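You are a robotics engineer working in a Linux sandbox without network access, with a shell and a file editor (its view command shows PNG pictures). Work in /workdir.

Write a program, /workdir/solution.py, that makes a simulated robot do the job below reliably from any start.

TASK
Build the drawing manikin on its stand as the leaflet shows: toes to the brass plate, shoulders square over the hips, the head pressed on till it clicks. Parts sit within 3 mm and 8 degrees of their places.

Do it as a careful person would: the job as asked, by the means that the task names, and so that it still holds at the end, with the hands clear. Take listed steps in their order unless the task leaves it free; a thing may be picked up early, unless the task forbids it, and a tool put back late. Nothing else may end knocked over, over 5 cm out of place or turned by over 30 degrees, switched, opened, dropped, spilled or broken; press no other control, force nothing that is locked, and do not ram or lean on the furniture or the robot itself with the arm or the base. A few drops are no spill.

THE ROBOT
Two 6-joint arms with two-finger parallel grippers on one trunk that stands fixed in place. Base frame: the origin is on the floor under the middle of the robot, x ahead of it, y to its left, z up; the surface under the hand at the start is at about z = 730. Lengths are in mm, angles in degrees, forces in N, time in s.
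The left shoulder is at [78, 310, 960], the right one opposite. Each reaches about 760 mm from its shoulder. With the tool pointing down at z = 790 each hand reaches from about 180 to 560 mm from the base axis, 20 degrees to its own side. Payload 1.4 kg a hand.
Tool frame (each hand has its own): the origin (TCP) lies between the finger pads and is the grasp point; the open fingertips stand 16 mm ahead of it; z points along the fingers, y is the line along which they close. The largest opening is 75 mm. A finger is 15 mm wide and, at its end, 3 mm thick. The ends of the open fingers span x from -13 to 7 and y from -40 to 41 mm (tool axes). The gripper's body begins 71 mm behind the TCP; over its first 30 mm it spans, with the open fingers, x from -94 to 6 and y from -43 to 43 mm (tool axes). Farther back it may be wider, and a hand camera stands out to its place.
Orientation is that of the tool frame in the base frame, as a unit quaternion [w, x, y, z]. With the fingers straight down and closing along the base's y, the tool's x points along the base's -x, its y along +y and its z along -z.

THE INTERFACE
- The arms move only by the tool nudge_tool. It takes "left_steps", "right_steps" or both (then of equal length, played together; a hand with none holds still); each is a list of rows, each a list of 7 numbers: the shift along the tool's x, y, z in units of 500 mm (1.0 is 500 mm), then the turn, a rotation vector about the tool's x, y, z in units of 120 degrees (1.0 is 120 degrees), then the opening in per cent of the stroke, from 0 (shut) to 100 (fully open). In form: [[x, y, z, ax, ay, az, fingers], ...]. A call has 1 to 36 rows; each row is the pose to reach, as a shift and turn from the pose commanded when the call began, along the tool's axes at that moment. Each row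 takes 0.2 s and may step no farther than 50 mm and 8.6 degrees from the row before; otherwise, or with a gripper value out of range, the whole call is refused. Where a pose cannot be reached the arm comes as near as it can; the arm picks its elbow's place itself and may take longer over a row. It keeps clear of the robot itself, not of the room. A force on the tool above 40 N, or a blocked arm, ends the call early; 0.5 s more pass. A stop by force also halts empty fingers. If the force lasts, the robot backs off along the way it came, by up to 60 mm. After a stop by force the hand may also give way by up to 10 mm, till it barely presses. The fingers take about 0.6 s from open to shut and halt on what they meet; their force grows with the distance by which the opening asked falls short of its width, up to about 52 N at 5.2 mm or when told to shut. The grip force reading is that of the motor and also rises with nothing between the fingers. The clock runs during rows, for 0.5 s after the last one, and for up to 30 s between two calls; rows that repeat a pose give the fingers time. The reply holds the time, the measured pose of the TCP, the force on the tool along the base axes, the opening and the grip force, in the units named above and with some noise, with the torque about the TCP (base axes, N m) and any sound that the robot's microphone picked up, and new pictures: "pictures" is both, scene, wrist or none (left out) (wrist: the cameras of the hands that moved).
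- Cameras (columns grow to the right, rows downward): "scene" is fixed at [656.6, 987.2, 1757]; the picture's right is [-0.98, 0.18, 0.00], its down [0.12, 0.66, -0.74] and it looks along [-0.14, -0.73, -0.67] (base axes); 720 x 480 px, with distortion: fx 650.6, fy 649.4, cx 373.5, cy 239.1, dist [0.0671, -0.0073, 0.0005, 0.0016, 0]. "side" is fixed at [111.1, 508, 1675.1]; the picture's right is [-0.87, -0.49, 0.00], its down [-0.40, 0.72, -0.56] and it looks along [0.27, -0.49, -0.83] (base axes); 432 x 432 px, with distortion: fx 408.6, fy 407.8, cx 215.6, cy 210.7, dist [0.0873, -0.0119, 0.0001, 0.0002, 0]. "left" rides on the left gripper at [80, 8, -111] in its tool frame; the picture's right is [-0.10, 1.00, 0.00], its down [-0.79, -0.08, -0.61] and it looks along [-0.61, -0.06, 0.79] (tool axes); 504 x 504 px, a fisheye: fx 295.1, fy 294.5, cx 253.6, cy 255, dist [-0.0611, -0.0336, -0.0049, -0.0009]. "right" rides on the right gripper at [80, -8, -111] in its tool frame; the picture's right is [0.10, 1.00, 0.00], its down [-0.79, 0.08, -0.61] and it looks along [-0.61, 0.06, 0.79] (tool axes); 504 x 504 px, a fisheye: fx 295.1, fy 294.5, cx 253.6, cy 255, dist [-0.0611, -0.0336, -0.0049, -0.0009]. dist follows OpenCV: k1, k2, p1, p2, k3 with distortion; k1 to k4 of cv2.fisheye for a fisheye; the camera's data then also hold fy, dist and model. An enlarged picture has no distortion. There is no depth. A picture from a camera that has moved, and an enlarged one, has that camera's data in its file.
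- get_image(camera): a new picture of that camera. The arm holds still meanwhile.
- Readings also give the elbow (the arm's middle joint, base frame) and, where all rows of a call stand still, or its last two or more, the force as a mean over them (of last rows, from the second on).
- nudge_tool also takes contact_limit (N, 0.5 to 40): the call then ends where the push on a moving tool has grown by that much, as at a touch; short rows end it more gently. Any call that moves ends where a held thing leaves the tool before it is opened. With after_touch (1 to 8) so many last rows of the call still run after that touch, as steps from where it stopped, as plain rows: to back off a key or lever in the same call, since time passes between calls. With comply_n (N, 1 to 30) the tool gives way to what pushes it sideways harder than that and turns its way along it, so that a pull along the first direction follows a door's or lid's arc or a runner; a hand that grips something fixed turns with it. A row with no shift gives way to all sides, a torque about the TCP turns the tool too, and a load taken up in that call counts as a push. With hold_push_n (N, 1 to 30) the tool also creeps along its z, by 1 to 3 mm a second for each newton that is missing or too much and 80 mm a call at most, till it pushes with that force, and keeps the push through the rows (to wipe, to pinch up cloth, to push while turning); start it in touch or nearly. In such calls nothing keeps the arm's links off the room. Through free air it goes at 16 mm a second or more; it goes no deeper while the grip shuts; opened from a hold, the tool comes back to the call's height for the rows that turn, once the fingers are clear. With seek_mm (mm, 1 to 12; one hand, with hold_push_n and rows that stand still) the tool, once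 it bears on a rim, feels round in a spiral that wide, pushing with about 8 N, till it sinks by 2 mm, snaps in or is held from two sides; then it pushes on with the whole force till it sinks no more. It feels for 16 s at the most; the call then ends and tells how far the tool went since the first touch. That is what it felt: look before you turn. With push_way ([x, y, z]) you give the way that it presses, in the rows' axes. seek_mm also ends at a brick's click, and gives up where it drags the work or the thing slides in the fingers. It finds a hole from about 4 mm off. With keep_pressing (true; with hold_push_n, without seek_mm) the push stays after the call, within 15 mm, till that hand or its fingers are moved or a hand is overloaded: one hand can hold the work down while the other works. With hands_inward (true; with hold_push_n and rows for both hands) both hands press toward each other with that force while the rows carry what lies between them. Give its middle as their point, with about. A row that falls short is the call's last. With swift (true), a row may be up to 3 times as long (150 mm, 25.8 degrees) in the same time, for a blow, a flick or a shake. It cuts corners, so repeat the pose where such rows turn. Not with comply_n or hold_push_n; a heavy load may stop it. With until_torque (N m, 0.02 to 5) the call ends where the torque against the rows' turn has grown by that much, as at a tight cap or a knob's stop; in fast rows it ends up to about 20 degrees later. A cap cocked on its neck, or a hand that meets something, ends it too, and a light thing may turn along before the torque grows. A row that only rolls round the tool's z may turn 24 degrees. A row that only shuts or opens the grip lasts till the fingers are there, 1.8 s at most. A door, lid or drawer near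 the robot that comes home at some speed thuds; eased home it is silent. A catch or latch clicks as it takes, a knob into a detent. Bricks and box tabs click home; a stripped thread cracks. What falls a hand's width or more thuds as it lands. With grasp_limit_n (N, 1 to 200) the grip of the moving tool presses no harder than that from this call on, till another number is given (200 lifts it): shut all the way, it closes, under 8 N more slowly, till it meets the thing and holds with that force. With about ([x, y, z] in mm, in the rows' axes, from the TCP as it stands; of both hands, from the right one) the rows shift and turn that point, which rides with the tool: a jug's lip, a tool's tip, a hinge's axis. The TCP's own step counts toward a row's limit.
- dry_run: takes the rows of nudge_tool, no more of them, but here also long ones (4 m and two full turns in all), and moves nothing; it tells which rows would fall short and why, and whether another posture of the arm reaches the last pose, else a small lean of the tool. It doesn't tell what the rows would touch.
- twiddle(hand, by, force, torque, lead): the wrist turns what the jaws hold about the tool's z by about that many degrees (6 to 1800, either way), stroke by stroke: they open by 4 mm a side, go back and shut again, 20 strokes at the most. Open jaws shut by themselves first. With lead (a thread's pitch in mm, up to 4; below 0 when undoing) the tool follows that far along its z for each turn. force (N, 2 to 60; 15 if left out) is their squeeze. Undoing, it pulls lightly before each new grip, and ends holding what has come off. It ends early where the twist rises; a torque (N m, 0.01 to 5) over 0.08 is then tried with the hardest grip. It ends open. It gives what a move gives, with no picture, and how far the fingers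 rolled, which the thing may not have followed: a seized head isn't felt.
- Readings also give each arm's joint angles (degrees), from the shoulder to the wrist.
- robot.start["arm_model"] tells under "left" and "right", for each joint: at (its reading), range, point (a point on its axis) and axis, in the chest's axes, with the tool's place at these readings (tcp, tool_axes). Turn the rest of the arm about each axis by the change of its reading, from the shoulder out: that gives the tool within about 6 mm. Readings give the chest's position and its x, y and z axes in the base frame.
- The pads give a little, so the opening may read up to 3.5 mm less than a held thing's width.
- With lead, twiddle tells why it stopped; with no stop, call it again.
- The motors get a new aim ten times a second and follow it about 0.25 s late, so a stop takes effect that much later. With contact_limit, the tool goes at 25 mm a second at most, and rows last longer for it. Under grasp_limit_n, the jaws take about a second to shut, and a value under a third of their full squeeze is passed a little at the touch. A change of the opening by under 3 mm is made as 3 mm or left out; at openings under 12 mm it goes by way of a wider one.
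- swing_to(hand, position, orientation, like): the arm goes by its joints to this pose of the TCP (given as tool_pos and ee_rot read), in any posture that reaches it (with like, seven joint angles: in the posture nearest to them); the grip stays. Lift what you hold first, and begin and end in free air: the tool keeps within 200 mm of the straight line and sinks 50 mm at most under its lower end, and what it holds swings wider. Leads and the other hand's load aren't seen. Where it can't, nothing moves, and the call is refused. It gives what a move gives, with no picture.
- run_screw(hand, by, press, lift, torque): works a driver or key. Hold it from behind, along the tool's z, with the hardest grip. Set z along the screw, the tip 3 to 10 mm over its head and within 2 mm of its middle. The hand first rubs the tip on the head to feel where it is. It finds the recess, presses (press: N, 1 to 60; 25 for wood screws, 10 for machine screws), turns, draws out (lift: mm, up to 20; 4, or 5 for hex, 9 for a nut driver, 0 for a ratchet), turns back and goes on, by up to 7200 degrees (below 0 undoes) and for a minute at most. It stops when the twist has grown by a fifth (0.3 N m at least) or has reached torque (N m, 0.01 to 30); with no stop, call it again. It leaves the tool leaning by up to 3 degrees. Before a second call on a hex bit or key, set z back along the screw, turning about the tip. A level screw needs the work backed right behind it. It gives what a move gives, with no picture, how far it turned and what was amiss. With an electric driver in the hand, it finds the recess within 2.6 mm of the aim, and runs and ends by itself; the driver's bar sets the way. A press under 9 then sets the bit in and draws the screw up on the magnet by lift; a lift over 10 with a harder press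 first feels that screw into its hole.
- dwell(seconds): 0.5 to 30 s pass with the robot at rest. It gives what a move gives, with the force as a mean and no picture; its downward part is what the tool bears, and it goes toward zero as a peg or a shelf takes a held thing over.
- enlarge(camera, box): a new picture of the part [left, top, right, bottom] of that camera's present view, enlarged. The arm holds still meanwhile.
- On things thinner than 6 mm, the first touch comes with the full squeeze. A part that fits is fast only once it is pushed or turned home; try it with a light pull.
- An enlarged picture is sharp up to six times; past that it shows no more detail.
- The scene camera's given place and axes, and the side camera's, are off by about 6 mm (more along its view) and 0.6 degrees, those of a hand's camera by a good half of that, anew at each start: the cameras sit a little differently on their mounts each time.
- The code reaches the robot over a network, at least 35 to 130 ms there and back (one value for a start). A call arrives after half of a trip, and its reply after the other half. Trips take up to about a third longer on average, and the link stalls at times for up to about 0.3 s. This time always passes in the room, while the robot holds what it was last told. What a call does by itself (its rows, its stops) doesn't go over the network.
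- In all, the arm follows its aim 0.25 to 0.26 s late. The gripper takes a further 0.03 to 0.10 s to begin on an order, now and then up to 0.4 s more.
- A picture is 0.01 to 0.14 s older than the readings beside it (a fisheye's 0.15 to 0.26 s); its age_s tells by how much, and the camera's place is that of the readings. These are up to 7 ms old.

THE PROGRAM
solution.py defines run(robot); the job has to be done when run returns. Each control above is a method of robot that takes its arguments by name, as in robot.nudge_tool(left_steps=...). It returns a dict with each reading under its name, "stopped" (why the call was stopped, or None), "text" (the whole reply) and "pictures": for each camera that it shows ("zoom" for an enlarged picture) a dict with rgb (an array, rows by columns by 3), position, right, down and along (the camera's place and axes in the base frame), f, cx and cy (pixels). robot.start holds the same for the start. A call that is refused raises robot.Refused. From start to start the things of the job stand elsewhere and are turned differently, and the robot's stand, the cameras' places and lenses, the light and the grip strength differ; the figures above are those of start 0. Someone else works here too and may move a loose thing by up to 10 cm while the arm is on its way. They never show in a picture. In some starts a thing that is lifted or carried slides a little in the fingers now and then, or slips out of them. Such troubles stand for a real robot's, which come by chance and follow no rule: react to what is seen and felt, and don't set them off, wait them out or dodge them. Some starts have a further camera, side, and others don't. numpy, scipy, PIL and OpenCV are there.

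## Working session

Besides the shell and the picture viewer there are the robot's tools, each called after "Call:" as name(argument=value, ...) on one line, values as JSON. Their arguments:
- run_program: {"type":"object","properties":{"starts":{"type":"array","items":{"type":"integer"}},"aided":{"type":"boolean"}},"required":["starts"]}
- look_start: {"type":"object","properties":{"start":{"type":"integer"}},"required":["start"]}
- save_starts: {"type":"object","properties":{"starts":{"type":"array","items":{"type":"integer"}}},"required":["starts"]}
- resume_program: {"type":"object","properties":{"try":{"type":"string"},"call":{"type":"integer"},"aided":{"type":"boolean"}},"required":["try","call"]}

Start 0 reads:
time_s: 0.0
left_tool_pos: [272.7, 441.7, 984.2]
left_ee_rot: [-0.015, -0.008, 1.0, 0.002]
left_wrist_force: [-0.5, -0.3, -0.6]
left_ft_torque: [0.03, 0.0, 0.01]
left_gripper_width: 75.0
left_finger_force: 0.0
left_joint angles: [-28.5, 5.9, 0.0, 97.8, 77.7, 91.0, -27.6]
left_elbow: [102.0, 321.9, 1223.0]
right_tool_pos: [349.8, -185.0, 962.1]
right_ee_rot: [0.005, -0.004, 1.0, 0.005]
right_wrist_force: [-0.5, -0.7, -0.1]
right_ft_torque: [0.01, 0.0, 0.01]
right_gripper_width: 75.0
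right_finger_force: 0.0
right_joint angles: [18.9, 17.2, 0.0, 88.7, 73.4, 89.7, 18.4]
right_elbow: [152.9, -268.0, 1212.1]
chest position: [-0.1, -0.0, 959.9]
chest axes: [[1.0, -0.0004, 0.0], [0.0004, 1.0, 0.0], [0.0, 0.0, 1.0]]
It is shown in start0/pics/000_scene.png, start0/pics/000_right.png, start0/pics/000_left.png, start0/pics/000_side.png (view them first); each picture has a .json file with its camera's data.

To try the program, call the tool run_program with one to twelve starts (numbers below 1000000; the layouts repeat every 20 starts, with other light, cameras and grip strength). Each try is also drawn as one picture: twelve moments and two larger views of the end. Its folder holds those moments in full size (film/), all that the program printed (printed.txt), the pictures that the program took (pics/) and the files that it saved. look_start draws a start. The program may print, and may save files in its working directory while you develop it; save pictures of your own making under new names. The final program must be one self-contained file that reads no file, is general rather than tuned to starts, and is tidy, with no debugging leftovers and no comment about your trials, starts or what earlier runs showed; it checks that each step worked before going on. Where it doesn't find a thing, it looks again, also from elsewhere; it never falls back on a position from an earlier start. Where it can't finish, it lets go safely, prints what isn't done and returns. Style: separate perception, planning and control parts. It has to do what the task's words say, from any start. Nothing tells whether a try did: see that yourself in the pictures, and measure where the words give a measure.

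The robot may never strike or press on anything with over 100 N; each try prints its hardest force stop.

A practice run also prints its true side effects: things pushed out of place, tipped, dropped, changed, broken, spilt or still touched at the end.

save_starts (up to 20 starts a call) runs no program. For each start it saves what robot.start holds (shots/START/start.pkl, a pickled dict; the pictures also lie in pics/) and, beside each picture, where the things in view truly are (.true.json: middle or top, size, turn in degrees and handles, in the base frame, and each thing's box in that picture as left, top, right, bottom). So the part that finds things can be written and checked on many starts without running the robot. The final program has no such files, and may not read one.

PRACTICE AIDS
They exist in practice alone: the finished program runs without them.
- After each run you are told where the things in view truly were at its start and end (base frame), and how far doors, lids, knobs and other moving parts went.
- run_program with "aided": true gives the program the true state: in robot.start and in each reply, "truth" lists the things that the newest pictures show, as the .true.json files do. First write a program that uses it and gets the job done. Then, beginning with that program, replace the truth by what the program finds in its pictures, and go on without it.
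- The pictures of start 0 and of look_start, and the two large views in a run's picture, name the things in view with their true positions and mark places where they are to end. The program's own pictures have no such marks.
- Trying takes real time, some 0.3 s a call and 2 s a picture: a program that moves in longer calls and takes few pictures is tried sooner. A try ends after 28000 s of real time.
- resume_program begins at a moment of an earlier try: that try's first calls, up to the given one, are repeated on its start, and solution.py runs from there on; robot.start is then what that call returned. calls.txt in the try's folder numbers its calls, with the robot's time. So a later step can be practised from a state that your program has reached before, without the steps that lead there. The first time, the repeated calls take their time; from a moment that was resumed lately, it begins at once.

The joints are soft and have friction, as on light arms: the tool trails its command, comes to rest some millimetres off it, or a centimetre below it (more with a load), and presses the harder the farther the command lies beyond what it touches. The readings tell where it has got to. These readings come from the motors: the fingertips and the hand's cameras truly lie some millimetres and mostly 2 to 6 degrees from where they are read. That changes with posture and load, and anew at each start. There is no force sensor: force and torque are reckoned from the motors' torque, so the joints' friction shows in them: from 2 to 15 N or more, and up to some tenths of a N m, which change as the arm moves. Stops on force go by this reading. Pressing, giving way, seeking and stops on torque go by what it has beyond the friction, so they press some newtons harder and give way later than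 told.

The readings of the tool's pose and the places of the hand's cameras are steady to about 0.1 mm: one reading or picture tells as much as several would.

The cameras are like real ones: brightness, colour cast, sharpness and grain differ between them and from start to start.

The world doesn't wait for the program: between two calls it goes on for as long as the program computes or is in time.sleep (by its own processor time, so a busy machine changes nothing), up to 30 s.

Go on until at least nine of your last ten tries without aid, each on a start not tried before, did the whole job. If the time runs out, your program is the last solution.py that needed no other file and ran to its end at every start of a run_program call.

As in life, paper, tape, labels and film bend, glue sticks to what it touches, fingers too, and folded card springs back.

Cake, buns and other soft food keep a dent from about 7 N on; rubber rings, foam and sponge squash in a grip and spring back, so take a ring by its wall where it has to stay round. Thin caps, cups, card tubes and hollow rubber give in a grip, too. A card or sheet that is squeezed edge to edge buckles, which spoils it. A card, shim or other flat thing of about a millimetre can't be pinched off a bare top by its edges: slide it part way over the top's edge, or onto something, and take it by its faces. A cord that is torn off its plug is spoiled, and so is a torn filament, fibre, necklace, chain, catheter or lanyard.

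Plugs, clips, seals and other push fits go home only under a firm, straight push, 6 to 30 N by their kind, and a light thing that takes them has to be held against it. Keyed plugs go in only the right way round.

```bash
cd /workdir; ls -laR . | head -50; cat start0/pics/*.json; nproc; free -g; python3 -V
```

```text
.:
total 16
drwxr-xr-x  4 agent agent 4096 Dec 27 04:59 .
drwxr-xr-x 22 root  root  4096 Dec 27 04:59 ..
drwxr-xr-x  2 agent agent 4096 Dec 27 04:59 pics
drwxr-xr-x  3 agent agent 4096 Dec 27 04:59 start0

./pics:
total 8
drwxr-xr-x 2 agent agent 4096 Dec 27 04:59 .
drwxr-xr-x 4 agent agent 4096 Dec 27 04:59 ..

./start0:
total 12
drwxr-xr-x 3 agent agent 4096 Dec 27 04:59 .
drwxr-xr-x 4 agent agent 4096 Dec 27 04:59 ..
drwxr-xr-x 2 agent agent 4096 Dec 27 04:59 pics

./start0/pics:
total 1372
drwxr-xr-x 2 agent agent   4096 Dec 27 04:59 .
drwxr-xr-x 3 agent agent   4096 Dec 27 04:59 ..
-rw-r--r-- 1 agent agent    275 Jan  1  1970 000_left.json
-rw-r--r-- 1 agent agent 290490 Jan  1  1970 000_left.png
-rw-r--r-- 1 agent agent    276 Jan  1  1970 000_right.json
-rw-r--r-- 1 agent agent 316406 Jan  1  1970 000_right.png
-rw-r--r-- 1 agent agent    274 Jan  1  1970 000_scene.json
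-rw-r--r-- 1 agent agent 464850 Jan  1  1970 000_scene.png
-rw-r--r-- 1 agent agent    275 Jan  1  1970 000_side.json
-rw-r--r-- 1 agent agent 299170 Jan  1  1970 000_side.png
{"position": [195.2, 447.4, 1097.3], "right": [0.0835, 0.9965, 0.0023], "down": [0.8064, -0.069, 0.5873], "along": [0.5854, -0.0473, -0.8094], "f": 295.1, "cx": 253.6, "cy": 255.0, "fy": 294.5, "dist": [-0.0611, -0.0336, -0.0049, -0.0009], "model": "fisheye", "age_s": 0.236}{"position": [268.3, -194.1, 1073.4], "right": [-0.1046, 0.9945, 0.0092], "down": [0.7806, 0.0764, 0.6204], "along": [0.6162, 0.0721, -0.7843], "f": 295.1, "cx": 253.6, "cy": 255.0, "fy": 294.5, "dist": [-0.0611, -0.0336, -0.0049, -0.0009], "model": "fisheye", "age_s": 0.201}{"position": [656.6, 987.2, 1757.0], "right": [-0.9833, 0.1818, 0.0], "down": [0.1215, 0.6572, -0.7439], "along": [-0.1352, -0.7315, -0.6683], "f": 650.6, "cx": 373.5, "cy": 239.1, "fy": 649.4, "dist": [0.0671, -0.0073, 0.0005, 0.0016, 0], "model": "radial", "age_s": 0.097}{"position": [111.1, 508.0, 1675.1], "right": [-0.8734, -0.4869, 0.0], "down": [-0.4029, 0.7228, -0.5614], "along": [0.2734, -0.4904, -0.8275], "f": 408.6, "cx": 215.6, "cy": 210.7, "fy": 407.8, "dist": [0.0873, -0.0119, 0.0001, 0.0002, 0], "model": "radial", "age_s": 0.081}2
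               total        used        free      shared  buff/cache   available
Mem:               3           0           3           0           0           3
Swap:              0           0           0
Python 3.13.15
```

View /workdir/start0/pics/000_scene.png

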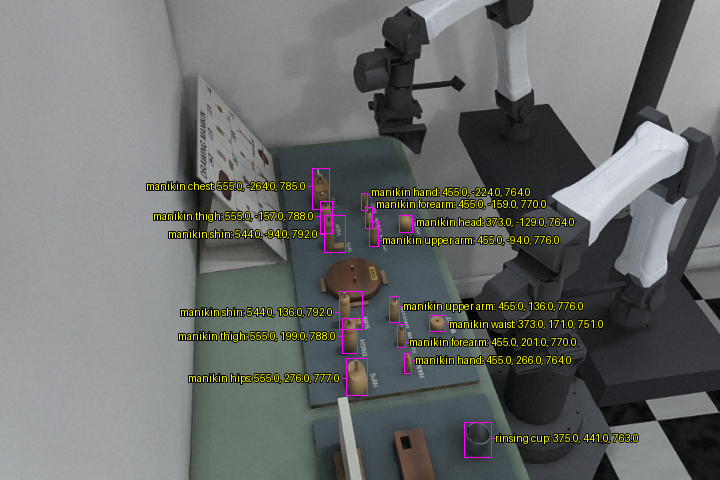

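View /workdir/start0/pics/000_right.png

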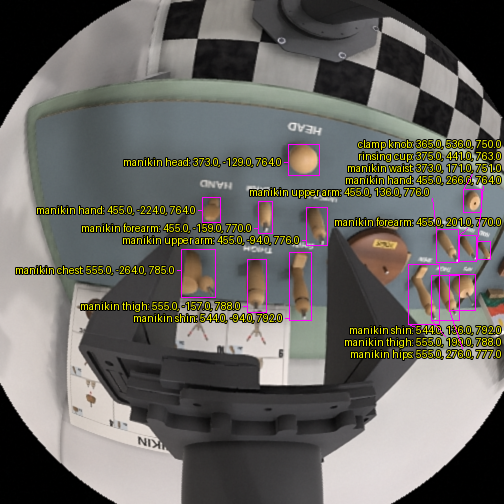

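View /workdir/start0/pics/000_left.png

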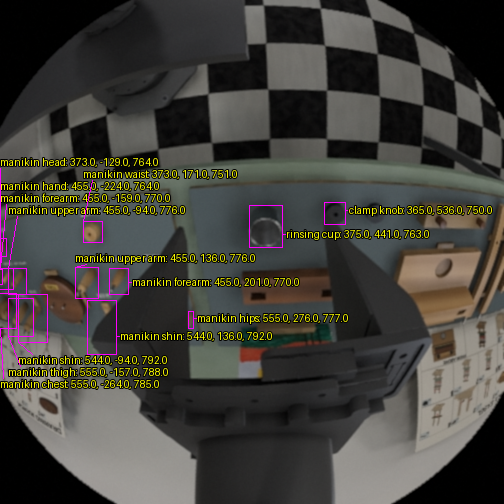

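View /workdir/start0/pics/000_side.png

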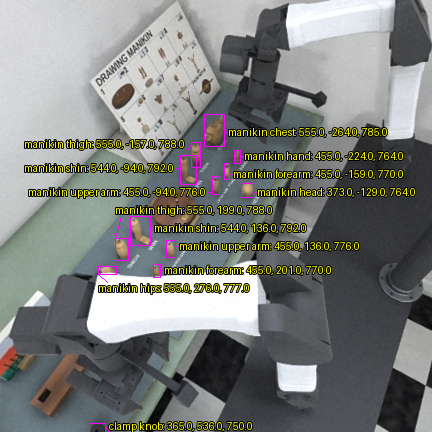

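Call:
save_starts(starts=[0,1,2,3,4,5,6,7,8,9,10,11,12,13,14,15,16,17,18,19])

```text
shots/0: start.pkl, pics/000_scene.true.json, pics/000_right.true.json, pics/000_left.true.json, pics/000_side.true.json
shots/1: start.pkl, pics/000_scene.true.json, pics/000_right.true.json, pics/000_left.true.json, pics/000_side.true.json
shots/2: start.pkl, pics/000_scene.true.json, pics/000_right.true.json, pics/000_left.true.json, pics/000_side.true.json
shots/3: start.pkl, pics/000_scene.true.json, pics/000_right.true.json, pics/000_left.true.json, pics/000_side.true.json
shots/4: start.pkl, pics/000_scene.true.json, pics/000_right.true.json, pics/000_left.true.json, pics/000_side.true.json
shots/5: start.pkl, pics/000_scene.true.json, pics/000_right.true.json, pics/000_left.true.json, pics/000_side.true.json
shots/6: start.pkl, pics/000_scene.true.json, pics/000_right.true.json, pics/000_left.true.json, pics/000_side.true.json
shots/7: start.pkl, pics/000_scene.true.json, pics/000_right.true.json, pics/000_left.true.json, pics/000_side.true.json
shots/8: start.pkl, pics/000_scene.true.json, pics/000_right.true.json, pics/000_left.true.json, pics/000_side.true.json
shots/9: start.pkl, pics/000_scene.true.json, pics/000_right.true.json, pics/000_left.true.json, pics/000_side.true.json
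shots/10: start.pkl, pics/000_scene.true.json, pics/000_right.true.json, pics/000_left.true.json, pics/000_side.true.json
shots/11: start.pkl, pics/000_scene.true.json, pics/000_right.true.json, pics/000_left.true.json, pics/000_side.true.json
shots/12: start.pkl, pics/000_scene.true.json, pics/000_right.true.json, pics/000_left.true.json, pics/000_side.true.json
shots/13: start.pkl, pics/000_scene.true.json, pics/000_right.true.json, pics/000_left.true.json, pics/000_side.true.json
shots/14: start.pkl, pics/000_scene.true.json, pics/000_right.true.json, pics/000_left.true.json, pics/000_side.true.json
shots/15: start.pkl, pics/000_scene.true.json, pics/000_right.true.json, pics/000_left.true.json, pics/000_side.true.json
shots/16: start.pkl, pics/000_scene.true.json, pics/000_right.true.json, pics/000_left.true.json, pics/000_side.true.json
shots/17: start.pkl, pics/000_scene.true.json, pics/000_right.true.json, pics/000_left.true.json, pics/000_side.true.json
shots/18: start.pkl, pics/000_scene.true.json, pics/000_right.true.json, pics/000_left.true.json, pics/000_side.true.json
shots/19: start.pkl, pics/000_scene.true.json, pics/000_right.true.json, pics/000_left.true.json, pics/000_side.true.json
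```

```bash
cd /workdir; ls shots/0 shots/0/pics; cat shots/0/pics/000_scene.true.json; echo; python3 -c "
import pickle
s=pickle.load(open('shots/0/start.pkl','rb'))
for k,v in s.items():
    if k!='pictures': print(k, ':', v)
for k,v in s['pictures'].items():
    print(k,{a:(b if a!='rgb' else b.shape) for a,b in v.items()})
"; pip list 2>/dev/null; which gcc g++ cc clang
```

```text
shots/0:
pics
start.pkl

shots/0/pics:
000_left.json
000_left.png
000_left.true.json
000_right.json
000_right.png
000_right.true.json
000_scene.json
000_scene.png
000_scene.true.json
000_side.json
000_side.png
000_side.true.json
{"time_s": 0.0, "things": [{"name": "manikin shin", "centre": [544.0, 136.0, 792.0], "size": [22.0, 44.0, 100.0], "yaw": -90.0, "tilt": 0, "foot_top_z": [742.0, 842.0], "box": [339, 291, 362, 329]}, {"name": "manikin thigh", "centre": [555.0, 199.0, 788.0], "size": [27.0, 27.0, 92.0], "yaw": -90.0, "tilt": 0, "foot_top_z": [742.0, 834.0], "box": [342, 318, 357, 353]}, {"name": "manikin upper arm", "centre": [455.0, 136.0, 776.0], "size": [19.0, 19.0, 69.0], "yaw": -90.0, "tilt": 0, "foot_top_z": [742.0, 811.0], "box": [389, 296, 399, 322]}, {"name": "manikin forearm", "centre": [455.0, 201.0, 770.0], "size": [17.0, 17.0, 56.0], "yaw": -90.0, "tilt": 0, "foot_top_z": [742.0, 798.0], "box": [397, 324, 405, 347]}, {"name": "manikin hand", "centre": [455.0, 266.0, 764.0], "size": [21.0, 14.0, 44.0], "yaw": -90.0, "tilt": 0, "foot_top_z": [742.0, 786.0], "box": [404, 353, 411, 373]}, {"name": "manikin shin", "centre": [544.0, -94.0, 792.0], "size": [22.0, 44.0, 100.0], "yaw": -90.0, "tilt": 0, "foot_top_z": [742.0, 842.0], "box": [324, 215, 345, 252]}, {"name": "manikin thigh", "centre": [555.0, -157.0, 788.0], "size": [27.0, 27.0, 92.0], "yaw": -90.0, "tilt": 0, "foot_top_z":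 [742.0, 834.0], "box": [320, 201, 332, 233]}, {"name": "manikin upper arm", "centre": [455.0, -94.0, 776.0], "size": [19.0, 19.0, 69.0], "yaw": -90.0, "tilt": 0, "foot_top_z": [742.0, 811.0], "box": [369, 221, 378, 246]}, {"name": "manikin forearm", "centre": [455.0, -159.0, 770.0], "size": [17.0, 17.0, 56.0], "yaw": -90.0, "tilt": 0, "foot_top_z": [742.0, 798.0], "box": [365, 207, 372, 228]}, {"name": "manikin hand", "centre": [455.0, -224.0, 764.0], "size": [21.0, 14.0, 44.0], "yaw": -90.0, "tilt": 0, "foot_top_z": [742.0, 786.0], "box": [361, 193, 367, 210]}, {"name": "manikin hips", "centre": [555.0, 276.0, 777.0], "size": [62.0, 37.0, 70.0], "yaw": -90.0, "tilt": 0, "foot_top_z": [742.0, 812.0], "box": [346, 358, 367, 395]}, {"name": "manikin waist", "centre": [373.0, 171.0, 751.0], "size": [32.0, 32.0, 18.0], "yaw": -90.0, "tilt": 0, "foot_top_z": [742.0, 760.0], "box": [429, 315, 445, 331]}, {"name": "manikin chest", "centre": [555.0, -264.0, 785.0], "size": [104.0, 40.0, 86.0], "yaw": -90.0, "tilt": 0, "foot_top_z": [742.0, 828.0], "box": [312, 168, 329, 209]}, {"name": "manikin head", "centre": [373.0, -129.0, 764.0], "size": [31.0, 31.0, 44.0], "yaw": 180.0, "tilt": 0, "foot_top_z": [742.0, 786.0], "box": [399, 215, 412, 232]}, {"name": "rinsing cup", "centre": [375.0, 441.0, 763.0], "size": [40.0, 40.0, 42.0], "yaw": -90.0, "tilt": 0, "foot_top_z": [742.0, 784.0], "box": [464, 422, 491, 457]}, {"name": "clamp knob", "centre": [365.0, 536.0, 750.0], "size": [28.0, 28.0, 16.0], "yaw": 180.0, "tilt": 0, "foot_top_z": [742.0, 758.0]}]}
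stopped : None
text : time_s: 0.0
left_tool_pos: [272.7, 441.7, 984.2]
left_ee_rot: [-0.015, -0.008, 1.0, 0.002]
left_wrist_force: [-0.5, -0.3, -0.6]
left_ft_torque: [0.03, 0.0, 0.01]
left_gripper_width: 75.0
left_finger_force: 0.0
left_joint angles: [-28.5, 5.9, 0.0, 97.8, 77.7, 91.0, -27.6]
left_elbow: [102.0, 321.9, 1223.0]
right_tool_pos: [349.8, -185.0, 962.1]
right_ee_rot: [0.005, -0.004, 1.0, 0.005]
right_wrist_force: [-0.5, -0.7, -0.1]
right_ft_torque: [0.01, 0.0, 0.01]
right_gripper_width: 75.0
right_finger_force: 0.0
right_joint angles: [18.9, 17.2, 0.0, 88.7, 73.4, 89.7, 18.4]
right_elbow: [152.9, -268.0, 1212.1]
chest position: [-0.1, -0.0, 959.9]
chest axes: [[1.0, -0.0004, 0.0], [0.0004, 1.0, 0.0], [0.0, 0.0, 1.0]]
time_s : 0.0
left_tool_pos : [272.7, 441.7, 984.2]
left_ee_rot : [-0.015, -0.008, 1.0, 0.002]
left_wrist_force : [-0.5, -0.3, -0.6]
left_ft_torque : [0.03, 0.0, 0.01]
left_gripper_width : 75.0
left_finger_force : 0.0
left_joint angles : [-28.5, 5.9, 0.0, 97.8, 77.7, 91.0, -27.6]
left_elbow : [102.0, 321.9, 1223.0]
right_tool_pos : [349.8, -185.0, 962.1]
right_ee_rot : [0.005, -0.004, 1.0, 0.005]
right_wrist_force : [-0.5, -0.7, -0.1]
right_ft_torque : [0.01, 0.0, 0.01]
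right_gripper_width : 75.0
right_finger_force : 0.0
right_joint angles : [18.9, 17.2, 0.0, 88.7, 73.4, 89.7, 18.4]
right_elbow : [152.9, -268.0, 1212.1]
chest position : [-0.1, -0.0, 959.9]
chest axes : [[1.0, -0.0004, 0.0], [0.0004, 1.0, 0.0], [0.0, 0.0, 1.0]]
arm_model : {'left': {'at': [-28.46, 5.89, 0.0, 97.78, 77.71, 91.03, -27.58], 'range': [[-148.0, 173.0], [-88.0, 118.0], [0.0, 0.0], [2.0, 175.0], [-88.0, 88.0], [2.0, 178.0], [-118.0, 118.0]], 'point': [[60.0, 300.0, -40.9], [77.6, 309.5, 0.0], [77.6, 309.5, 0.0], [101.4, 322.4, 262.6], [323.2, 442.6, 263.0], [356.3, 460.6, 188.1], [320.5, 442.0, 153.7]], 'axis': [[0.0, 0.0, -1.0], [-0.4766, 0.8791, 0.0], [0.0, 0.0, 0.0], [-0.4766, 0.8791, 0.0], [-0.4766, 0.8791, 0.0], [0.8789, 0.4765, -0.0241], [0.0298, -0.0043, 0.9995]], 'slides': [False, False, False, False, False, False, False], 'tcp': [272.6, 441.9, 24.1], 'tool_axes': [[-0.9994, -0.0153, 0.0297], [-0.0152, 0.9999, 0.0048], [-0.0298, 0.0043, -0.9995]]}, 'right': {'at': [18.92, 17.18, 0.0, 88.73, 73.35, 89.65, 18.43], 'range': [[-148.0, 173.0], [-88.0, 118.0], [0.0, 0.0], [2.0, 175.0], [-88.0, 88.0], [2.0, 178.0], [-118.0, 118.0]], 'point': [[60.0, -300.0, -40.9], [78.9, -293.5, 0.0], [78.9, -293.5, 0.0], [152.7, -268.2, 252.2], [391.1, -186.5, 242.7], [429.4, -173.4, 169.3], [392.4, -185.8, 133.5]], 'axis': [[0.0, 0.0, 1.0], [-0.3243, 0.946, 0.0], [0.0, 0.0, 0.0], [-0.3243, 0.946, 0.0], [-0.3243, 0.946, 0.0], [-0.9459, -0.3243, -0.0128], [0.0102, 0.0099, -0.9999]], 'slides': [False, False, False, False, False, False, False], 'tcp': [349.7, -184.9, 2.0], 'tool_axes': [[-0.9999, -0.0086, -0.0103], [-0.0087, 0.9999, 0.0098], [0.0102, 0.0099, -0.9999]]}}
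scene {'position': array([ 656.6,  987.2, 1757. ]), 'right': array([-0.9833,  0.1818,  0.    ]), 'down': array([ 0.1215,  0.6572, -0.7439]), 'along': array([-0.1352, -0.7315, -0.6683]), 'f': 650.6, 'cx': 373.5, 'cy': 239.1, 'fy': 649.4, 'dist': array([ 0.0671, -0.0073,  0.0005,  0.0016,  0.    ]), 'model': 'radial', 'age_s': 0.097, 'rgb': (480, 720, 3)}
right {'position': array([ 268.3, -194.1, 1073.4]), 'right': array([-0.1046,  0.9945,  0.0092]), 'down': array([0.7806, 0.0764, 0.6204]), 'along': array([ 0.6162,  0.0721, -0.7843]), 'f': 295.1, 'cx': 253.6, 'cy': 255.0, 'fy': 294.5, 'dist': array([-0.0611, -0.0336, -0.0049, -0.0009]), 'model': 'fisheye', 'age_s': 0.201, 'rgb': (504, 504, 3)}
left {'position': array([ 195.2,  447.4, 1097.3]), 'right': array([0.0835, 0.9965, 0.0023]), 'down': array([ 0.8064, -0.069 ,  0.5873]), 'along': array([ 0.5854, -0.0473, -0.8094]), 'f': 295.1, 'cx': 253.6, 'cy': 255.0, 'fy': 294.5, 'dist': array([-0.0611, -0.0336, -0.0049, -0.0009]), 'model': 'fisheye', 'age_s': 0.236, 'rgb': (504, 504, 3)}
side {'position': array([ 111.1,  508. , 1675.1]), 'right': array([-0.8734, -0.4869,  0.    ]), 'down': array([-0.4029,  0.7228, -0.5614]), 'along': array([ 0.2734, -0.4904, -0.8275]), 'f': 408.6, 'cx': 215.6, 'cy': 210.7, 'fy': 407.8, 'dist': array([ 0.0873, -0.0119,  0.0001,  0.0002,  0.    ]), 'model': 'radial', 'age_s': 0.081, 'rgb': (432, 432, 3)}which: no gcc in (/usr/local/sbin:/usr/local/bin:/usr/sbin:/usr/bin:/sbin:/bin)
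which: no g++ in (/usr/local/sbin:/usr/local/bin:/usr/sbin:/usr/bin:/sbin:/bin)
which: no cc in (/usr/local/sbin:/usr/local/bin:/usr/sbin:/usr/bin:/sbin:/bin)
which: no clang in (/usr/local/sbin:/usr/local/bin:/usr/sbin:/usr/bin:/sbin:/bin)
```

```bash
cd /workdir; python3 -c "
import pickle,json,glob
import numpy as np
for i in range(20):
    s=pickle.load(open(f'shots/{i}/start.pkl','rb'))
    print(i, s['left_tool_pos'], s['right_tool_pos'], s['chest position'], s['chest axes'][0], list(s['pictures']), s['pictures']['scene']['position'])
    T={}
    for f in glob.glob(f'shots/{i}/pics/*.true.json'):
        for t in json.load(open(f))['things']:
            T[(t['name'],tuple(t['centre']))]=t
    print('   ', '; '.join(f\"{t['name'].replace('manikin ','')} {t['centre']} {t['yaw']}\" for k,t in sorted(T.items())))
"; python3 -c "
import numpy, scipy, cv2, PIL; print(numpy.__version__, scipy.__version__, cv2.__version__, PIL.__version__)
import importlib
for m in ['matplotlib','torch','sklearn','numba','mujoco','skimage']:
    try: importlib.import_module(m); print(m,'ok')
    except Exception as e: print(m,'no')
"
```

```text
0 [272.7, 441.7, 984.2] [349.8, -185.0, 962.1] [-0.1, -0.0, 959.9] [1.0, -0.0004, 0.0] ['scene', 'right', 'left', 'side'] [ 656.6  987.2 1757. ]
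    clamp knob [365.0, 536.0, 750.0] 180.0; chest [555.0, -264.0, 785.0] -90.0; forearm [455.0, -159.0, 770.0] -90.0; forearm [455.0, 201.0, 770.0] -90.0; hand [455.0, -224.0, 764.0] -90.0; hand [455.0, 266.0, 764.0] -90.0; head [373.0, -129.0, 764.0] 180.0; hips [555.0, 276.0, 777.0] -90.0; shin [544.0, -94.0, 792.0] -90.0; shin [544.0, 136.0, 792.0] -90.0; thigh [555.0, -157.0, 788.0] -90.0; thigh [555.0, 199.0, 788.0] -90.0; upper arm [455.0, -94.0, 776.0] -90.0; upper arm [455.0, 136.0, 776.0] -90.0; waist [373.0, 171.0, 751.0] -90.0; rinsing cup [375.0, 441.0, 763.0] -90.0
1 [273.1, 440.9, 957.0] [341.4, -197.2, 961.4] [-0.0, -0.0, 959.9] [1.0, -0.0004, 0.0] ['scene', 'right', 'left', 'side'] [  29.1    2.2 1490.4]
    clamp knob [365.0, 536.0, 750.0] 180.0; chest [555.0, -264.0, 785.0] -90.0; forearm [455.0, -159.0, 770.0] -90.0; forearm [455.0, 201.0, 770.0] -90.0; hand [455.0, -224.0, 764.0] -90.0; hand [455.0, 266.0, 764.0] -90.0; head [373.0, -129.0, 764.0] 180.0; hips [555.0, 276.0, 777.0] -90.0; shin [544.0, -94.0, 792.0] -90.0; shin [544.0, 136.0, 792.0] -90.0; thigh [555.0, -157.0, 788.0] -90.0; thigh [555.0, 199.0, 788.0] -90.0; upper arm [455.0, -94.0, 776.0] -90.0; upper arm [455.0, 136.0, 776.0] -90.0; waist [373.0, 171.0, 751.0] -90.0; rinsing cup [375.0, 441.0, 763.0] -90.0
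2 [273.1, 442.6, 959.0] [330.5, -220.2, 961.3] [0.1, 0.0, 959.9] [1.0, -0.0004, 0.0] ['scene', 'right', 'left', 'side'] [  46.6  445.1 1684.7]
    clamp knob [365.0, 536.0, 750.0] 180.0; chest [555.0, -264.0, 785.0] -90.0; forearm [455.0, -159.0, 770.0] -90.0; forearm [455.0, 201.0, 770.0] -90.0; hand [455.0, -224.0, 764.0] -90.0; hand [455.0, 266.0, 764.0] -90.0; head [373.0, -129.0, 764.0] 180.0; hips [555.0, 276.0, 777.0] -90.0; shin [544.0, -94.0, 792.0] -90.0; shin [544.0, 136.0, 792.0] -90.0; thigh [555.0, -157.0, 788.0] -90.0; thigh [555.0, 199.0, 788.0] -90.0; upper arm [455.0, -94.0, 776.0] -90.0; upper arm [455.0, 136.0, 776.0] -90.0; waist [373.0, 171.0, 751.0] -90.0; rinsing cup [375.0, 441.0, 763.0] -90.0
3 [271.6, 441.1, 957.3] [341.3, -203.4, 961.0] [-0.2, -0.0, 960.0] [1.0, -0.0004, 0.0] ['scene', 'right', 'left', 'side'] [ 102.7  464.2 1706.4]
    clamp knob [365.0, 536.0, 750.0] 180.0; chest [555.0, -264.0, 785.0] -90.0; forearm [455.0, -159.0, 770.0] -90.0; forearm [455.0, 201.0, 770.0] -90.0; hand [455.0, -224.0, 764.0] -90.0; hand [455.0, 266.0, 764.0] -90.0; head [373.0, -129.0, 764.0] 180.0; hips [555.0, 276.0, 777.0] -90.0; shin [544.0, -94.0, 792.0] -90.0; shin [544.0, 136.0, 792.0] -90.0; thigh [555.0, -157.0, 788.0] -90.0; thigh [555.0, 199.0, 788.0] -90.0; upper arm [455.0, -94.0, 776.0] -90.0; upper arm [455.0, 136.0, 776.0] -90.0; waist [373.0, 171.0, 751.0] -90.0; rinsing cup [375.0, 441.0, 763.0] -90.0
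4 [276.9, 443.0, 1006.9] [332.2, -217.2, 960.7] [-0.0, -0.0, 959.9] [1.0, -0.0004, 0.0] ['scene', 'right', 'left', 'side'] [ 452.4  978.8 1806.3]
    clamp knob [365.0, 536.0, 750.0] 180.0; chest [555.0, -264.0, 785.0] -90.0; forearm [455.0, -159.0, 770.0] -90.0; forearm [455.0, 201.0, 770.0] -90.0; hand [455.0, -224.0, 764.0] -90.0; hand [455.0, 266.0, 764.0] -90.0; head [373.0, -129.0, 764.0] 180.0; hips [555.0, 276.0, 777.0] -90.0; shin [544.0, -94.0, 792.0] -90.0; shin [544.0, 136.0, 792.0] -90.0; thigh [555.0, -157.0, 788.0] -90.0; thigh [555.0, 199.0, 788.0] -90.0; upper arm [455.0, -94.0, 776.0] -90.0; upper arm [455.0, 136.0, 776.0] -90.0; waist [373.0, 171.0, 751.0] -90.0; rinsing cup [375.0, 441.0, 763.0] -90.0
5 [275.1, 441.9, 957.4] [350.2, -181.9, 961.5] [0.0, 0.1, 960.1] [1.0, -0.0004, 0.0] ['scene', 'right', 'left', 'side'] [ 525.5  625.2 1647.2]
    clamp knob [365.0, 536.0, 750.0] 180.0; chest [555.0, -264.0, 785.0] -90.0; forearm [455.0, -159.0, 770.0] -90.0; forearm [455.0, 201.0, 770.0] -90.0; hand [455.0, -224.0, 764.0] -90.0; hand [455.0, 266.0, 764.0] -90.0; head [373.0, -129.0, 764.0] 180.0; hips [555.0, 276.0, 777.0] -90.0; shin [544.0, -94.0, 792.0] -90.0; shin [544.0, 136.0, 792.0] -90.0; thigh [555.0, -157.0, 788.0] -90.0; thigh [555.0, 199.0, 788.0] -90.0; upper arm [455.0, -94.0, 776.0] -90.0; upper arm [455.0, 136.0, 776.0] -90.0; waist [373.0, 171.0, 751.0] -90.0; rinsing cup [375.0, 441.0, 763.0] -90.0
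6 [275.0, 443.0, 957.8] [364.0, -231.9, 961.4] [-0.1, 0.0, 960.0] [1.0, -0.0004, 0.0] ['scene', 'right', 'left', 'side'] [ 480.9  716.8 1559.8]
    clamp knob [365.0, 536.0, 750.0] 180.0; chest [555.0, -264.0, 785.0] -90.0; forearm [455.0, -159.0, 770.0] -90.0; forearm [455.0, 201.0, 770.0] -90.0; hand [455.0, -224.0, 764.0] -90.0; hand [455.0, 266.0, 764.0] -90.0; head [373.0, -129.0, 764.0] 180.0; hips [555.0, 276.0, 777.0] -90.0; shin [544.0, -94.0, 792.0] -90.0; shin [544.0, 136.0, 792.0] -90.0; thigh [555.0, -157.0, 788.0] -90.0; thigh [555.0, 199.0, 788.0] -90.0; upper arm [455.0, -94.0, 776.0] -90.0; upper arm [455.0, 136.0, 776.0] -90.0; waist [373.0, 171.0, 751.0] -90.0; rinsing cup [375.0, 441.0, 763.0] -90.0
7 [274.8, 439.6, 959.1] [340.9, -201.3, 961.2] [-0.0, -0.1, 959.8] [1.0, -0.0004, 0.0] ['scene', 'right', 'left', 'side'] [ 562.4 1029.  1729.2]
    clamp knob [365.0, 536.0, 750.0] 180.0; chest [555.0, -264.0, 785.0] -90.0; forearm [455.0, -159.0, 770.0] -90.0; forearm [455.0, 201.0, 770.0] -90.0; hand [455.0, -224.0, 764.0] -90.0; hand [455.0, 266.0, 764.0] -90.0; head [373.0, -129.0, 764.0] 180.0; hips [555.0, 276.0, 777.0] -90.0; shin [544.0, -94.0, 792.0] -90.0; shin [544.0, 136.0, 792.0] -90.0; thigh [555.0, -157.0, 788.0] -90.0; thigh [555.0, 199.0, 788.0] -90.0; upper arm [455.0, -94.0, 776.0] -90.0; upper arm [455.0, 136.0, 776.0] -90.0; waist [373.0, 171.0, 751.0] -90.0; rinsing cup [375.0, 441.0, 763.0] -90.0
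8 [277.6, 441.5, 993.9] [298.3, -144.6, 1003.8] [-0.0, 0.1, 960.0] [1.0, -0.0004, 0.0] ['scene', 'right', 'left', 'side'] [ 655.7 1130.5 1552.2]
    clamp knob [365.0, 536.0, 750.0] 180.0; chest [555.0, -264.0, 785.0] -90.0; forearm [455.0, -159.0, 770.0] -90.0; forearm [455.0, 201.0, 770.0] -90.0; hand [455.0, -224.0, 764.0] -90.0; hand [455.0, 266.0, 764.0] -90.0; head [373.0, -129.0, 764.0] 180.0; hips [555.0, 276.0, 777.0] -90.0; shin [544.0, -94.0, 792.0] -90.0; shin [544.0, 136.0, 792.0] -90.0; thigh [555.0, -157.0, 788.0] -90.0; thigh [555.0, 199.0, 788.0] -90.0; upper arm [455.0, -94.0, 776.0] -90.0; upper arm [455.0, 136.0, 776.0] -90.0; waist [373.0, 171.0, 751.0] -90.0; rinsing cup [375.0, 441.0, 763.0] -90.0
9 [274.3, 444.3, 957.0] [352.9, -175.0, 960.7] [0.1, -0.1, 959.8] [1.0, -0.0004, 0.0] ['scene', 'right', 'left', 'side'] [ 181.6  152.2 1842.4]
    clamp knob [365.0, 536.0, 750.0] 180.0; chest [555.0, -264.0, 785.0] -90.0; forearm [455.0, -159.0, 770.0] -90.0; forearm [455.0, 201.0, 770.0] -90.0; hand [455.0, -224.0, 764.0] -90.0; hand [455.0, 266.0, 764.0] -90.0; head [373.0, -129.0, 764.0] 180.0; hips [555.0, 276.0, 777.0] -90.0; shin [544.0, -94.0, 792.0] -90.0; shin [544.0, 136.0, 792.0] -90.0; thigh [555.0, -157.0, 788.0] -90.0; thigh [555.0, 199.0, 788.0] -90.0; upper arm [455.0, -94.0, 776.0] -90.0; upper arm [455.0, 136.0, 776.0] -90.0; waist [373.0, 171.0, 751.0] -90.0; rinsing cup [375.0, 441.0, 763.0] -90.0
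10 [274.8, 440.9, 960.6] [290.9, -161.2, 980.6] [-0.0, -0.1, 959.8] [1.0, -0.0004, 0.0] ['scene', 'right', 'left', 'side'] [ 380.2  653.7 1634.6]
    clamp knob [365.0, 536.0, 750.0] 180.0; chest [555.0, -264.0, 785.0] -90.0; forearm [455.0, -159.0, 770.0] -90.0; forearm [455.0, 201.0, 770.0] -90.0; hand [455.0, -224.0, 764.0] -90.0; hand [455.0, 266.0, 764.0] -90.0; head [373.0, -129.0, 764.0] 180.0; hips [555.0, 276.0, 777.0] -90.0; shin [544.0, -94.0, 792.0] -90.0; shin [544.0, 136.0, 792.0] -90.0; thigh [555.0, -157.0, 788.0] -90.0; thigh [555.0, 199.0, 788.0] -90.0; upper arm [455.0, -94.0, 776.0] -90.0; upper arm [455.0, 136.0, 776.0] -90.0; waist [373.0, 171.0, 751.0] -90.0; rinsing cup [375.0, 441.0, 763.0] -90.0
11 [276.0, 444.0, 990.6] [301.5, -142.4, 1019.8] [-0.1, 0.1, 960.0] [1.0, -0.0004, 0.0] ['scene', 'right', 'left', 'side'] [ 694.4 1017.4 1708.9]
    clamp knob [365.0, 536.0, 750.0] 180.0; chest [555.0, -264.0, 785.0] -90.0; forearm [455.0, -159.0, 770.0] -90.0; forearm [455.0, 201.0, 770.0] -90.0; hand [455.0, -224.0, 764.0] -90.0; hand [455.0, 266.0, 764.0] -90.0; head [373.0, -129.0, 764.0] 180.0; hips [555.0, 276.0, 777.0] -90.0; shin [544.0, -94.0, 792.0] -90.0; shin [544.0, 136.0, 792.0] -90.0; thigh [555.0, -157.0, 788.0] -90.0; thigh [555.0, 199.0, 788.0] -90.0; upper arm [455.0, -94.0, 776.0] -90.0; upper arm [455.0, 136.0, 776.0] -90.0; waist [373.0, 171.0, 751.0] -90.0; rinsing cup [375.0, 441.0, 763.0] -90.0
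12 [274.1, 440.7, 1012.4] [304.0, -134.8, 1014.3] [-0.1, 0.0, 960.0] [1.0, -0.0004, 0.0] ['scene', 'right', 'left', 'side'] [ 599.6  738.6 1514.8]
    clamp knob [365.0, 536.0, 750.0] 180.0; chest [555.0, -264.0, 785.0] -90.0; forearm [455.0, -159.0, 770.0] -90.0; forearm [455.0, 201.0, 770.0] -90.0; hand [455.0, -224.0, 764.0] -90.0; hand [455.0, 266.0, 764.0] -90.0; head [373.0, -129.0, 764.0] 180.0; hips [555.0, 276.0, 777.0] -90.0; shin [544.0, -94.0, 792.0] -90.0; shin [544.0, 136.0, 792.0] -90.0; thigh [555.0, -157.0, 788.0] -90.0; thigh [555.0, 199.0, 788.0] -90.0; upper arm [455.0, -94.0, 776.0] -90.0; upper arm [455.0, 136.0, 776.0] -90.0; waist [373.0, 171.0, 751.0] -90.0; rinsing cup [375.0, 441.0, 763.0] -90.0
13 [275.5, 438.2, 960.7] [332.2, -211.0, 961.3] [0.1, 0.0, 960.0] [1.0, -0.0004, 0.0] ['scene', 'right', 'left', 'side'] [ 559.1 1078.  1660.4]
    clamp knob [365.0, 536.0, 750.0] 180.0; chest [555.0, -264.0, 785.0] -90.0; forearm [455.0, -159.0, 770.0] -90.0; forearm [455.0, 201.0, 770.0] -90.0; hand [455.0, -224.0, 764.0] -90.0; hand [455.0, 266.0, 764.0] -90.0; head [373.0, -129.0, 764.0] 180.0; hips [555.0, 276.0, 777.0] -90.0; shin [544.0, -94.0, 792.0] -90.0; shin [544.0, 136.0, 792.0] -90.0; thigh [555.0, -157.0, 788.0] -90.0; thigh [555.0, 199.0, 788.0] -90.0; upper arm [455.0, -94.0, 776.0] -90.0; upper arm [455.0, 136.0, 776.0] -90.0; waist [373.0, 171.0, 751.0] -90.0; rinsing cup [375.0, 441.0, 763.0] -90.0
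14 [278.6, 444.8, 1015.5] [376.1, -198.9, 961.1] [0.1, 0.0, 960.0] [1.0, -0.0004, 0.0] ['scene', 'right', 'left', 'side'] [ 560.8  865.5 1915.5]
    chest [555.0, -264.0, 785.0] -90.0; forearm [455.0, -159.0, 770.0] -90.0; forearm [455.0, 201.0, 770.0] -90.0; hand [455.0, -224.0, 764.0] -90.0; hand [455.0, 266.0, 764.0] -90.0; head [373.0, -129.0, 764.0] 180.0; hips [555.0, 276.0, 777.0] -90.0; parts board [485.0, -99.0, 741.0] -90.0; shin [544.0, -94.0, 792.0] -90.0; shin [544.0, 136.0, 792.0] -90.0; thigh [555.0, -157.0, 788.0] -90.0; thigh [555.0, 199.0, 788.0] -90.0; upper arm [455.0, -94.0, 776.0] -90.0; upper arm [455.0, 136.0, 776.0] -90.0; waist [373.0, 171.0, 751.0] -90.0; rinsing cup [375.0, 441.0, 763.0] -90.0
15 [271.4, 442.8, 959.6] [307.0, -130.0, 994.2] [-0.1, -0.0, 960.0] [1.0, -0.0004, 0.0] ['scene', 'right', 'left', 'side'] [ 576.3  803.9 1433.1]
    clamp knob [365.0, 536.0, 750.0] 180.0; chest [555.0, -264.0, 785.0] -90.0; forearm [455.0, -159.0, 770.0] -90.0; forearm [455.0, 201.0, 770.0] -90.0; hand [455.0, -224.0, 764.0] -90.0; hand [455.0, 266.0, 764.0] -90.0; head [373.0, -129.0, 764.0] 180.0; hips [555.0, 276.0, 777.0] -90.0; shin [544.0, -94.0, 792.0] -90.0; shin [544.0, 136.0, 792.0] -90.0; thigh [555.0, -157.0, 788.0] -90.0; thigh [555.0, 199.0, 788.0] -90.0; upper arm [455.0, -94.0, 776.0] -90.0; upper arm [455.0, 136.0, 776.0] -90.0; waist [373.0, 171.0, 751.0] -90.0; rinsing cup [375.0, 441.0, 763.0] -90.0
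16 [275.8, 443.9, 987.8] [353.4, -177.3, 961.4] [0.0, 0.0, 960.1] [1.0, -0.0004, 0.0] ['scene', 'right', 'left', 'side'] [  29.6   -8.8 1491.6]
    clamp knob [365.0, 536.0, 750.0] 180.0; chest [555.0, -264.0, 785.0] -90.0; forearm [455.0, -159.0, 770.0] -90.0; forearm [455.0, 201.0, 770.0] -90.0; hand [455.0, -224.0, 764.0] -90.0; hand [455.0, 266.0, 764.0] -90.0; head [373.0, -129.0, 764.0] 180.0; hips [555.0, 276.0, 777.0] -90.0; shin [544.0, -94.0, 792.0] -90.0; shin [544.0, 136.0, 792.0] -90.0; thigh [555.0, -157.0, 788.0] -90.0; thigh [555.0, 199.0, 788.0] -90.0; upper arm [455.0, -94.0, 776.0] -90.0; upper arm [455.0, 136.0, 776.0] -90.0; waist [373.0, 171.0, 751.0] -90.0; rinsing cup [375.0, 441.0, 763.0] -90.0
17 [274.4, 442.4, 984.1] [346.4, -190.4, 961.5] [-0.2, -0.1, 960.1] [1.0, -0.0004, 0.0] ['scene', 'right', 'left', 'side'] [ 607.6 1318.  2005.6]
    clamp knob [365.0, 536.0, 750.0] 180.0; chest [555.0, -264.0, 785.0] -90.0; forearm [455.0, -159.0, 770.0] -90.0; forearm [455.0, 201.0, 770.0] -90.0; hand [455.0, -224.0, 764.0] -90.0; hand [455.0, 266.0, 764.0] -90.0; head [373.0, -129.0, 764.0] 180.0; hips [555.0, 276.0, 777.0] -90.0; shin [544.0, -94.0, 792.0] -90.0; shin [544.0, 136.0, 792.0] -90.0; thigh [555.0, -157.0, 788.0] -90.0; thigh [555.0, 199.0, 788.0] -90.0; upper arm [455.0, -94.0, 776.0] -90.0; upper arm [455.0, 136.0, 776.0] -90.0; waist [373.0, 171.0, 751.0] -90.0; rinsing cup [375.0, 441.0, 763.0] -90.0
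18 [273.8, 443.0, 958.2] [303.5, -135.5, 1008.1] [-0.1, -0.0, 960.0] [1.0, -0.0004, 0.0] ['scene', 'right', 'left', 'side'] [ 609.2  547.9 1699.3]
    clamp knob [365.0, 536.0, 750.0] 180.0; chest [555.0, -264.0, 785.0] -90.0; forearm [455.0, -159.0, 770.0] -90.0; forearm [455.0, 201.0, 770.0] -90.0; hand [455.0, -224.0, 764.0] -90.0; hand [455.0, 266.0, 764.0] -90.0; head [373.0, -129.0, 764.0] 180.0; hips [555.0, 276.0, 777.0] -90.0; shin [544.0, -94.0, 792.0] -90.0; shin [544.0, 136.0, 792.0] -90.0; thigh [555.0, -157.0, 788.0] -90.0; thigh [555.0, 199.0, 788.0] -90.0; upper arm [455.0, -94.0, 776.0] -90.0; upper arm [455.0, 136.0, 776.0] -90.0; waist [373.0, 171.0, 751.0] -90.0; rinsing cup [375.0, 441.0, 763.0] -90.0
19 [272.9, 443.0, 958.1] [305.4, -135.2, 960.8] [-0.1, 0.1, 960.2] [1.0, -0.0004, 0.0] ['scene', 'right', 'left', 'side'] [ 720.   957.5 1768.1]
    clamp knob [365.0, 536.0, 750.0] 180.0; chest [555.0, -264.0, 785.0] -90.0; forearm [455.0, -159.0, 770.0] -90.0; forearm [455.0, 201.0, 770.0] -90.0; hand [455.0, -224.0, 764.0] -90.0; hand [455.0, 266.0, 764.0] -90.0; head [373.0, -129.0, 764.0] 180.0; hips [555.0, 276.0, 777.0] -90.0; shin [544.0, -94.0, 792.0] -90.0; shin [544.0, 136.0, 792.0] -90.0; thigh [555.0, -157.0, 788.0] -90.0; thigh [555.0, 199.0, 788.0] -90.0; upper arm [455.0, -94.0, 776.0] -90.0; upper arm [455.0, 136.0, 776.0] -90.0; waist [373.0, 171.0, 751.0] -90.0; rinsing cup [375.0, 441.0, 763.0] -90.0
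2.3.5 1.16.1 4.12.0 12.3.0
matplotlib no
torch no
sklearn no
numba no
mujoco ok
skimage no
```

```bash
cd /workdir; mkdir -p v; python3 -c "
import pickle,cv2
import numpy as np
for cam,sz in [('scene',(480,320)),('right',(400,400)),('left',(400,400))]:
    ims=[]
    for i in range(20):
        s=pickle.load(open(f'shots/{i}/start.pkl','rb'))
        im=cv2.resize(s['pictures'][cam]['rgb'][:,:,::-1],sz,interpolation=cv2.INTER_AREA).copy()
        cv2.putText(im,str(i),(5,20),0,0.7,(0,255,255),2)
        ims.append(im)
    n=4 if cam=='scene' else 5
    cv2.imwrite(f'v/all_{cam}.png',np.vstack([np.hstack(ims[r*n:r*n+n]) for r in range(20//n)]))
"
```

```text
(no output)
```

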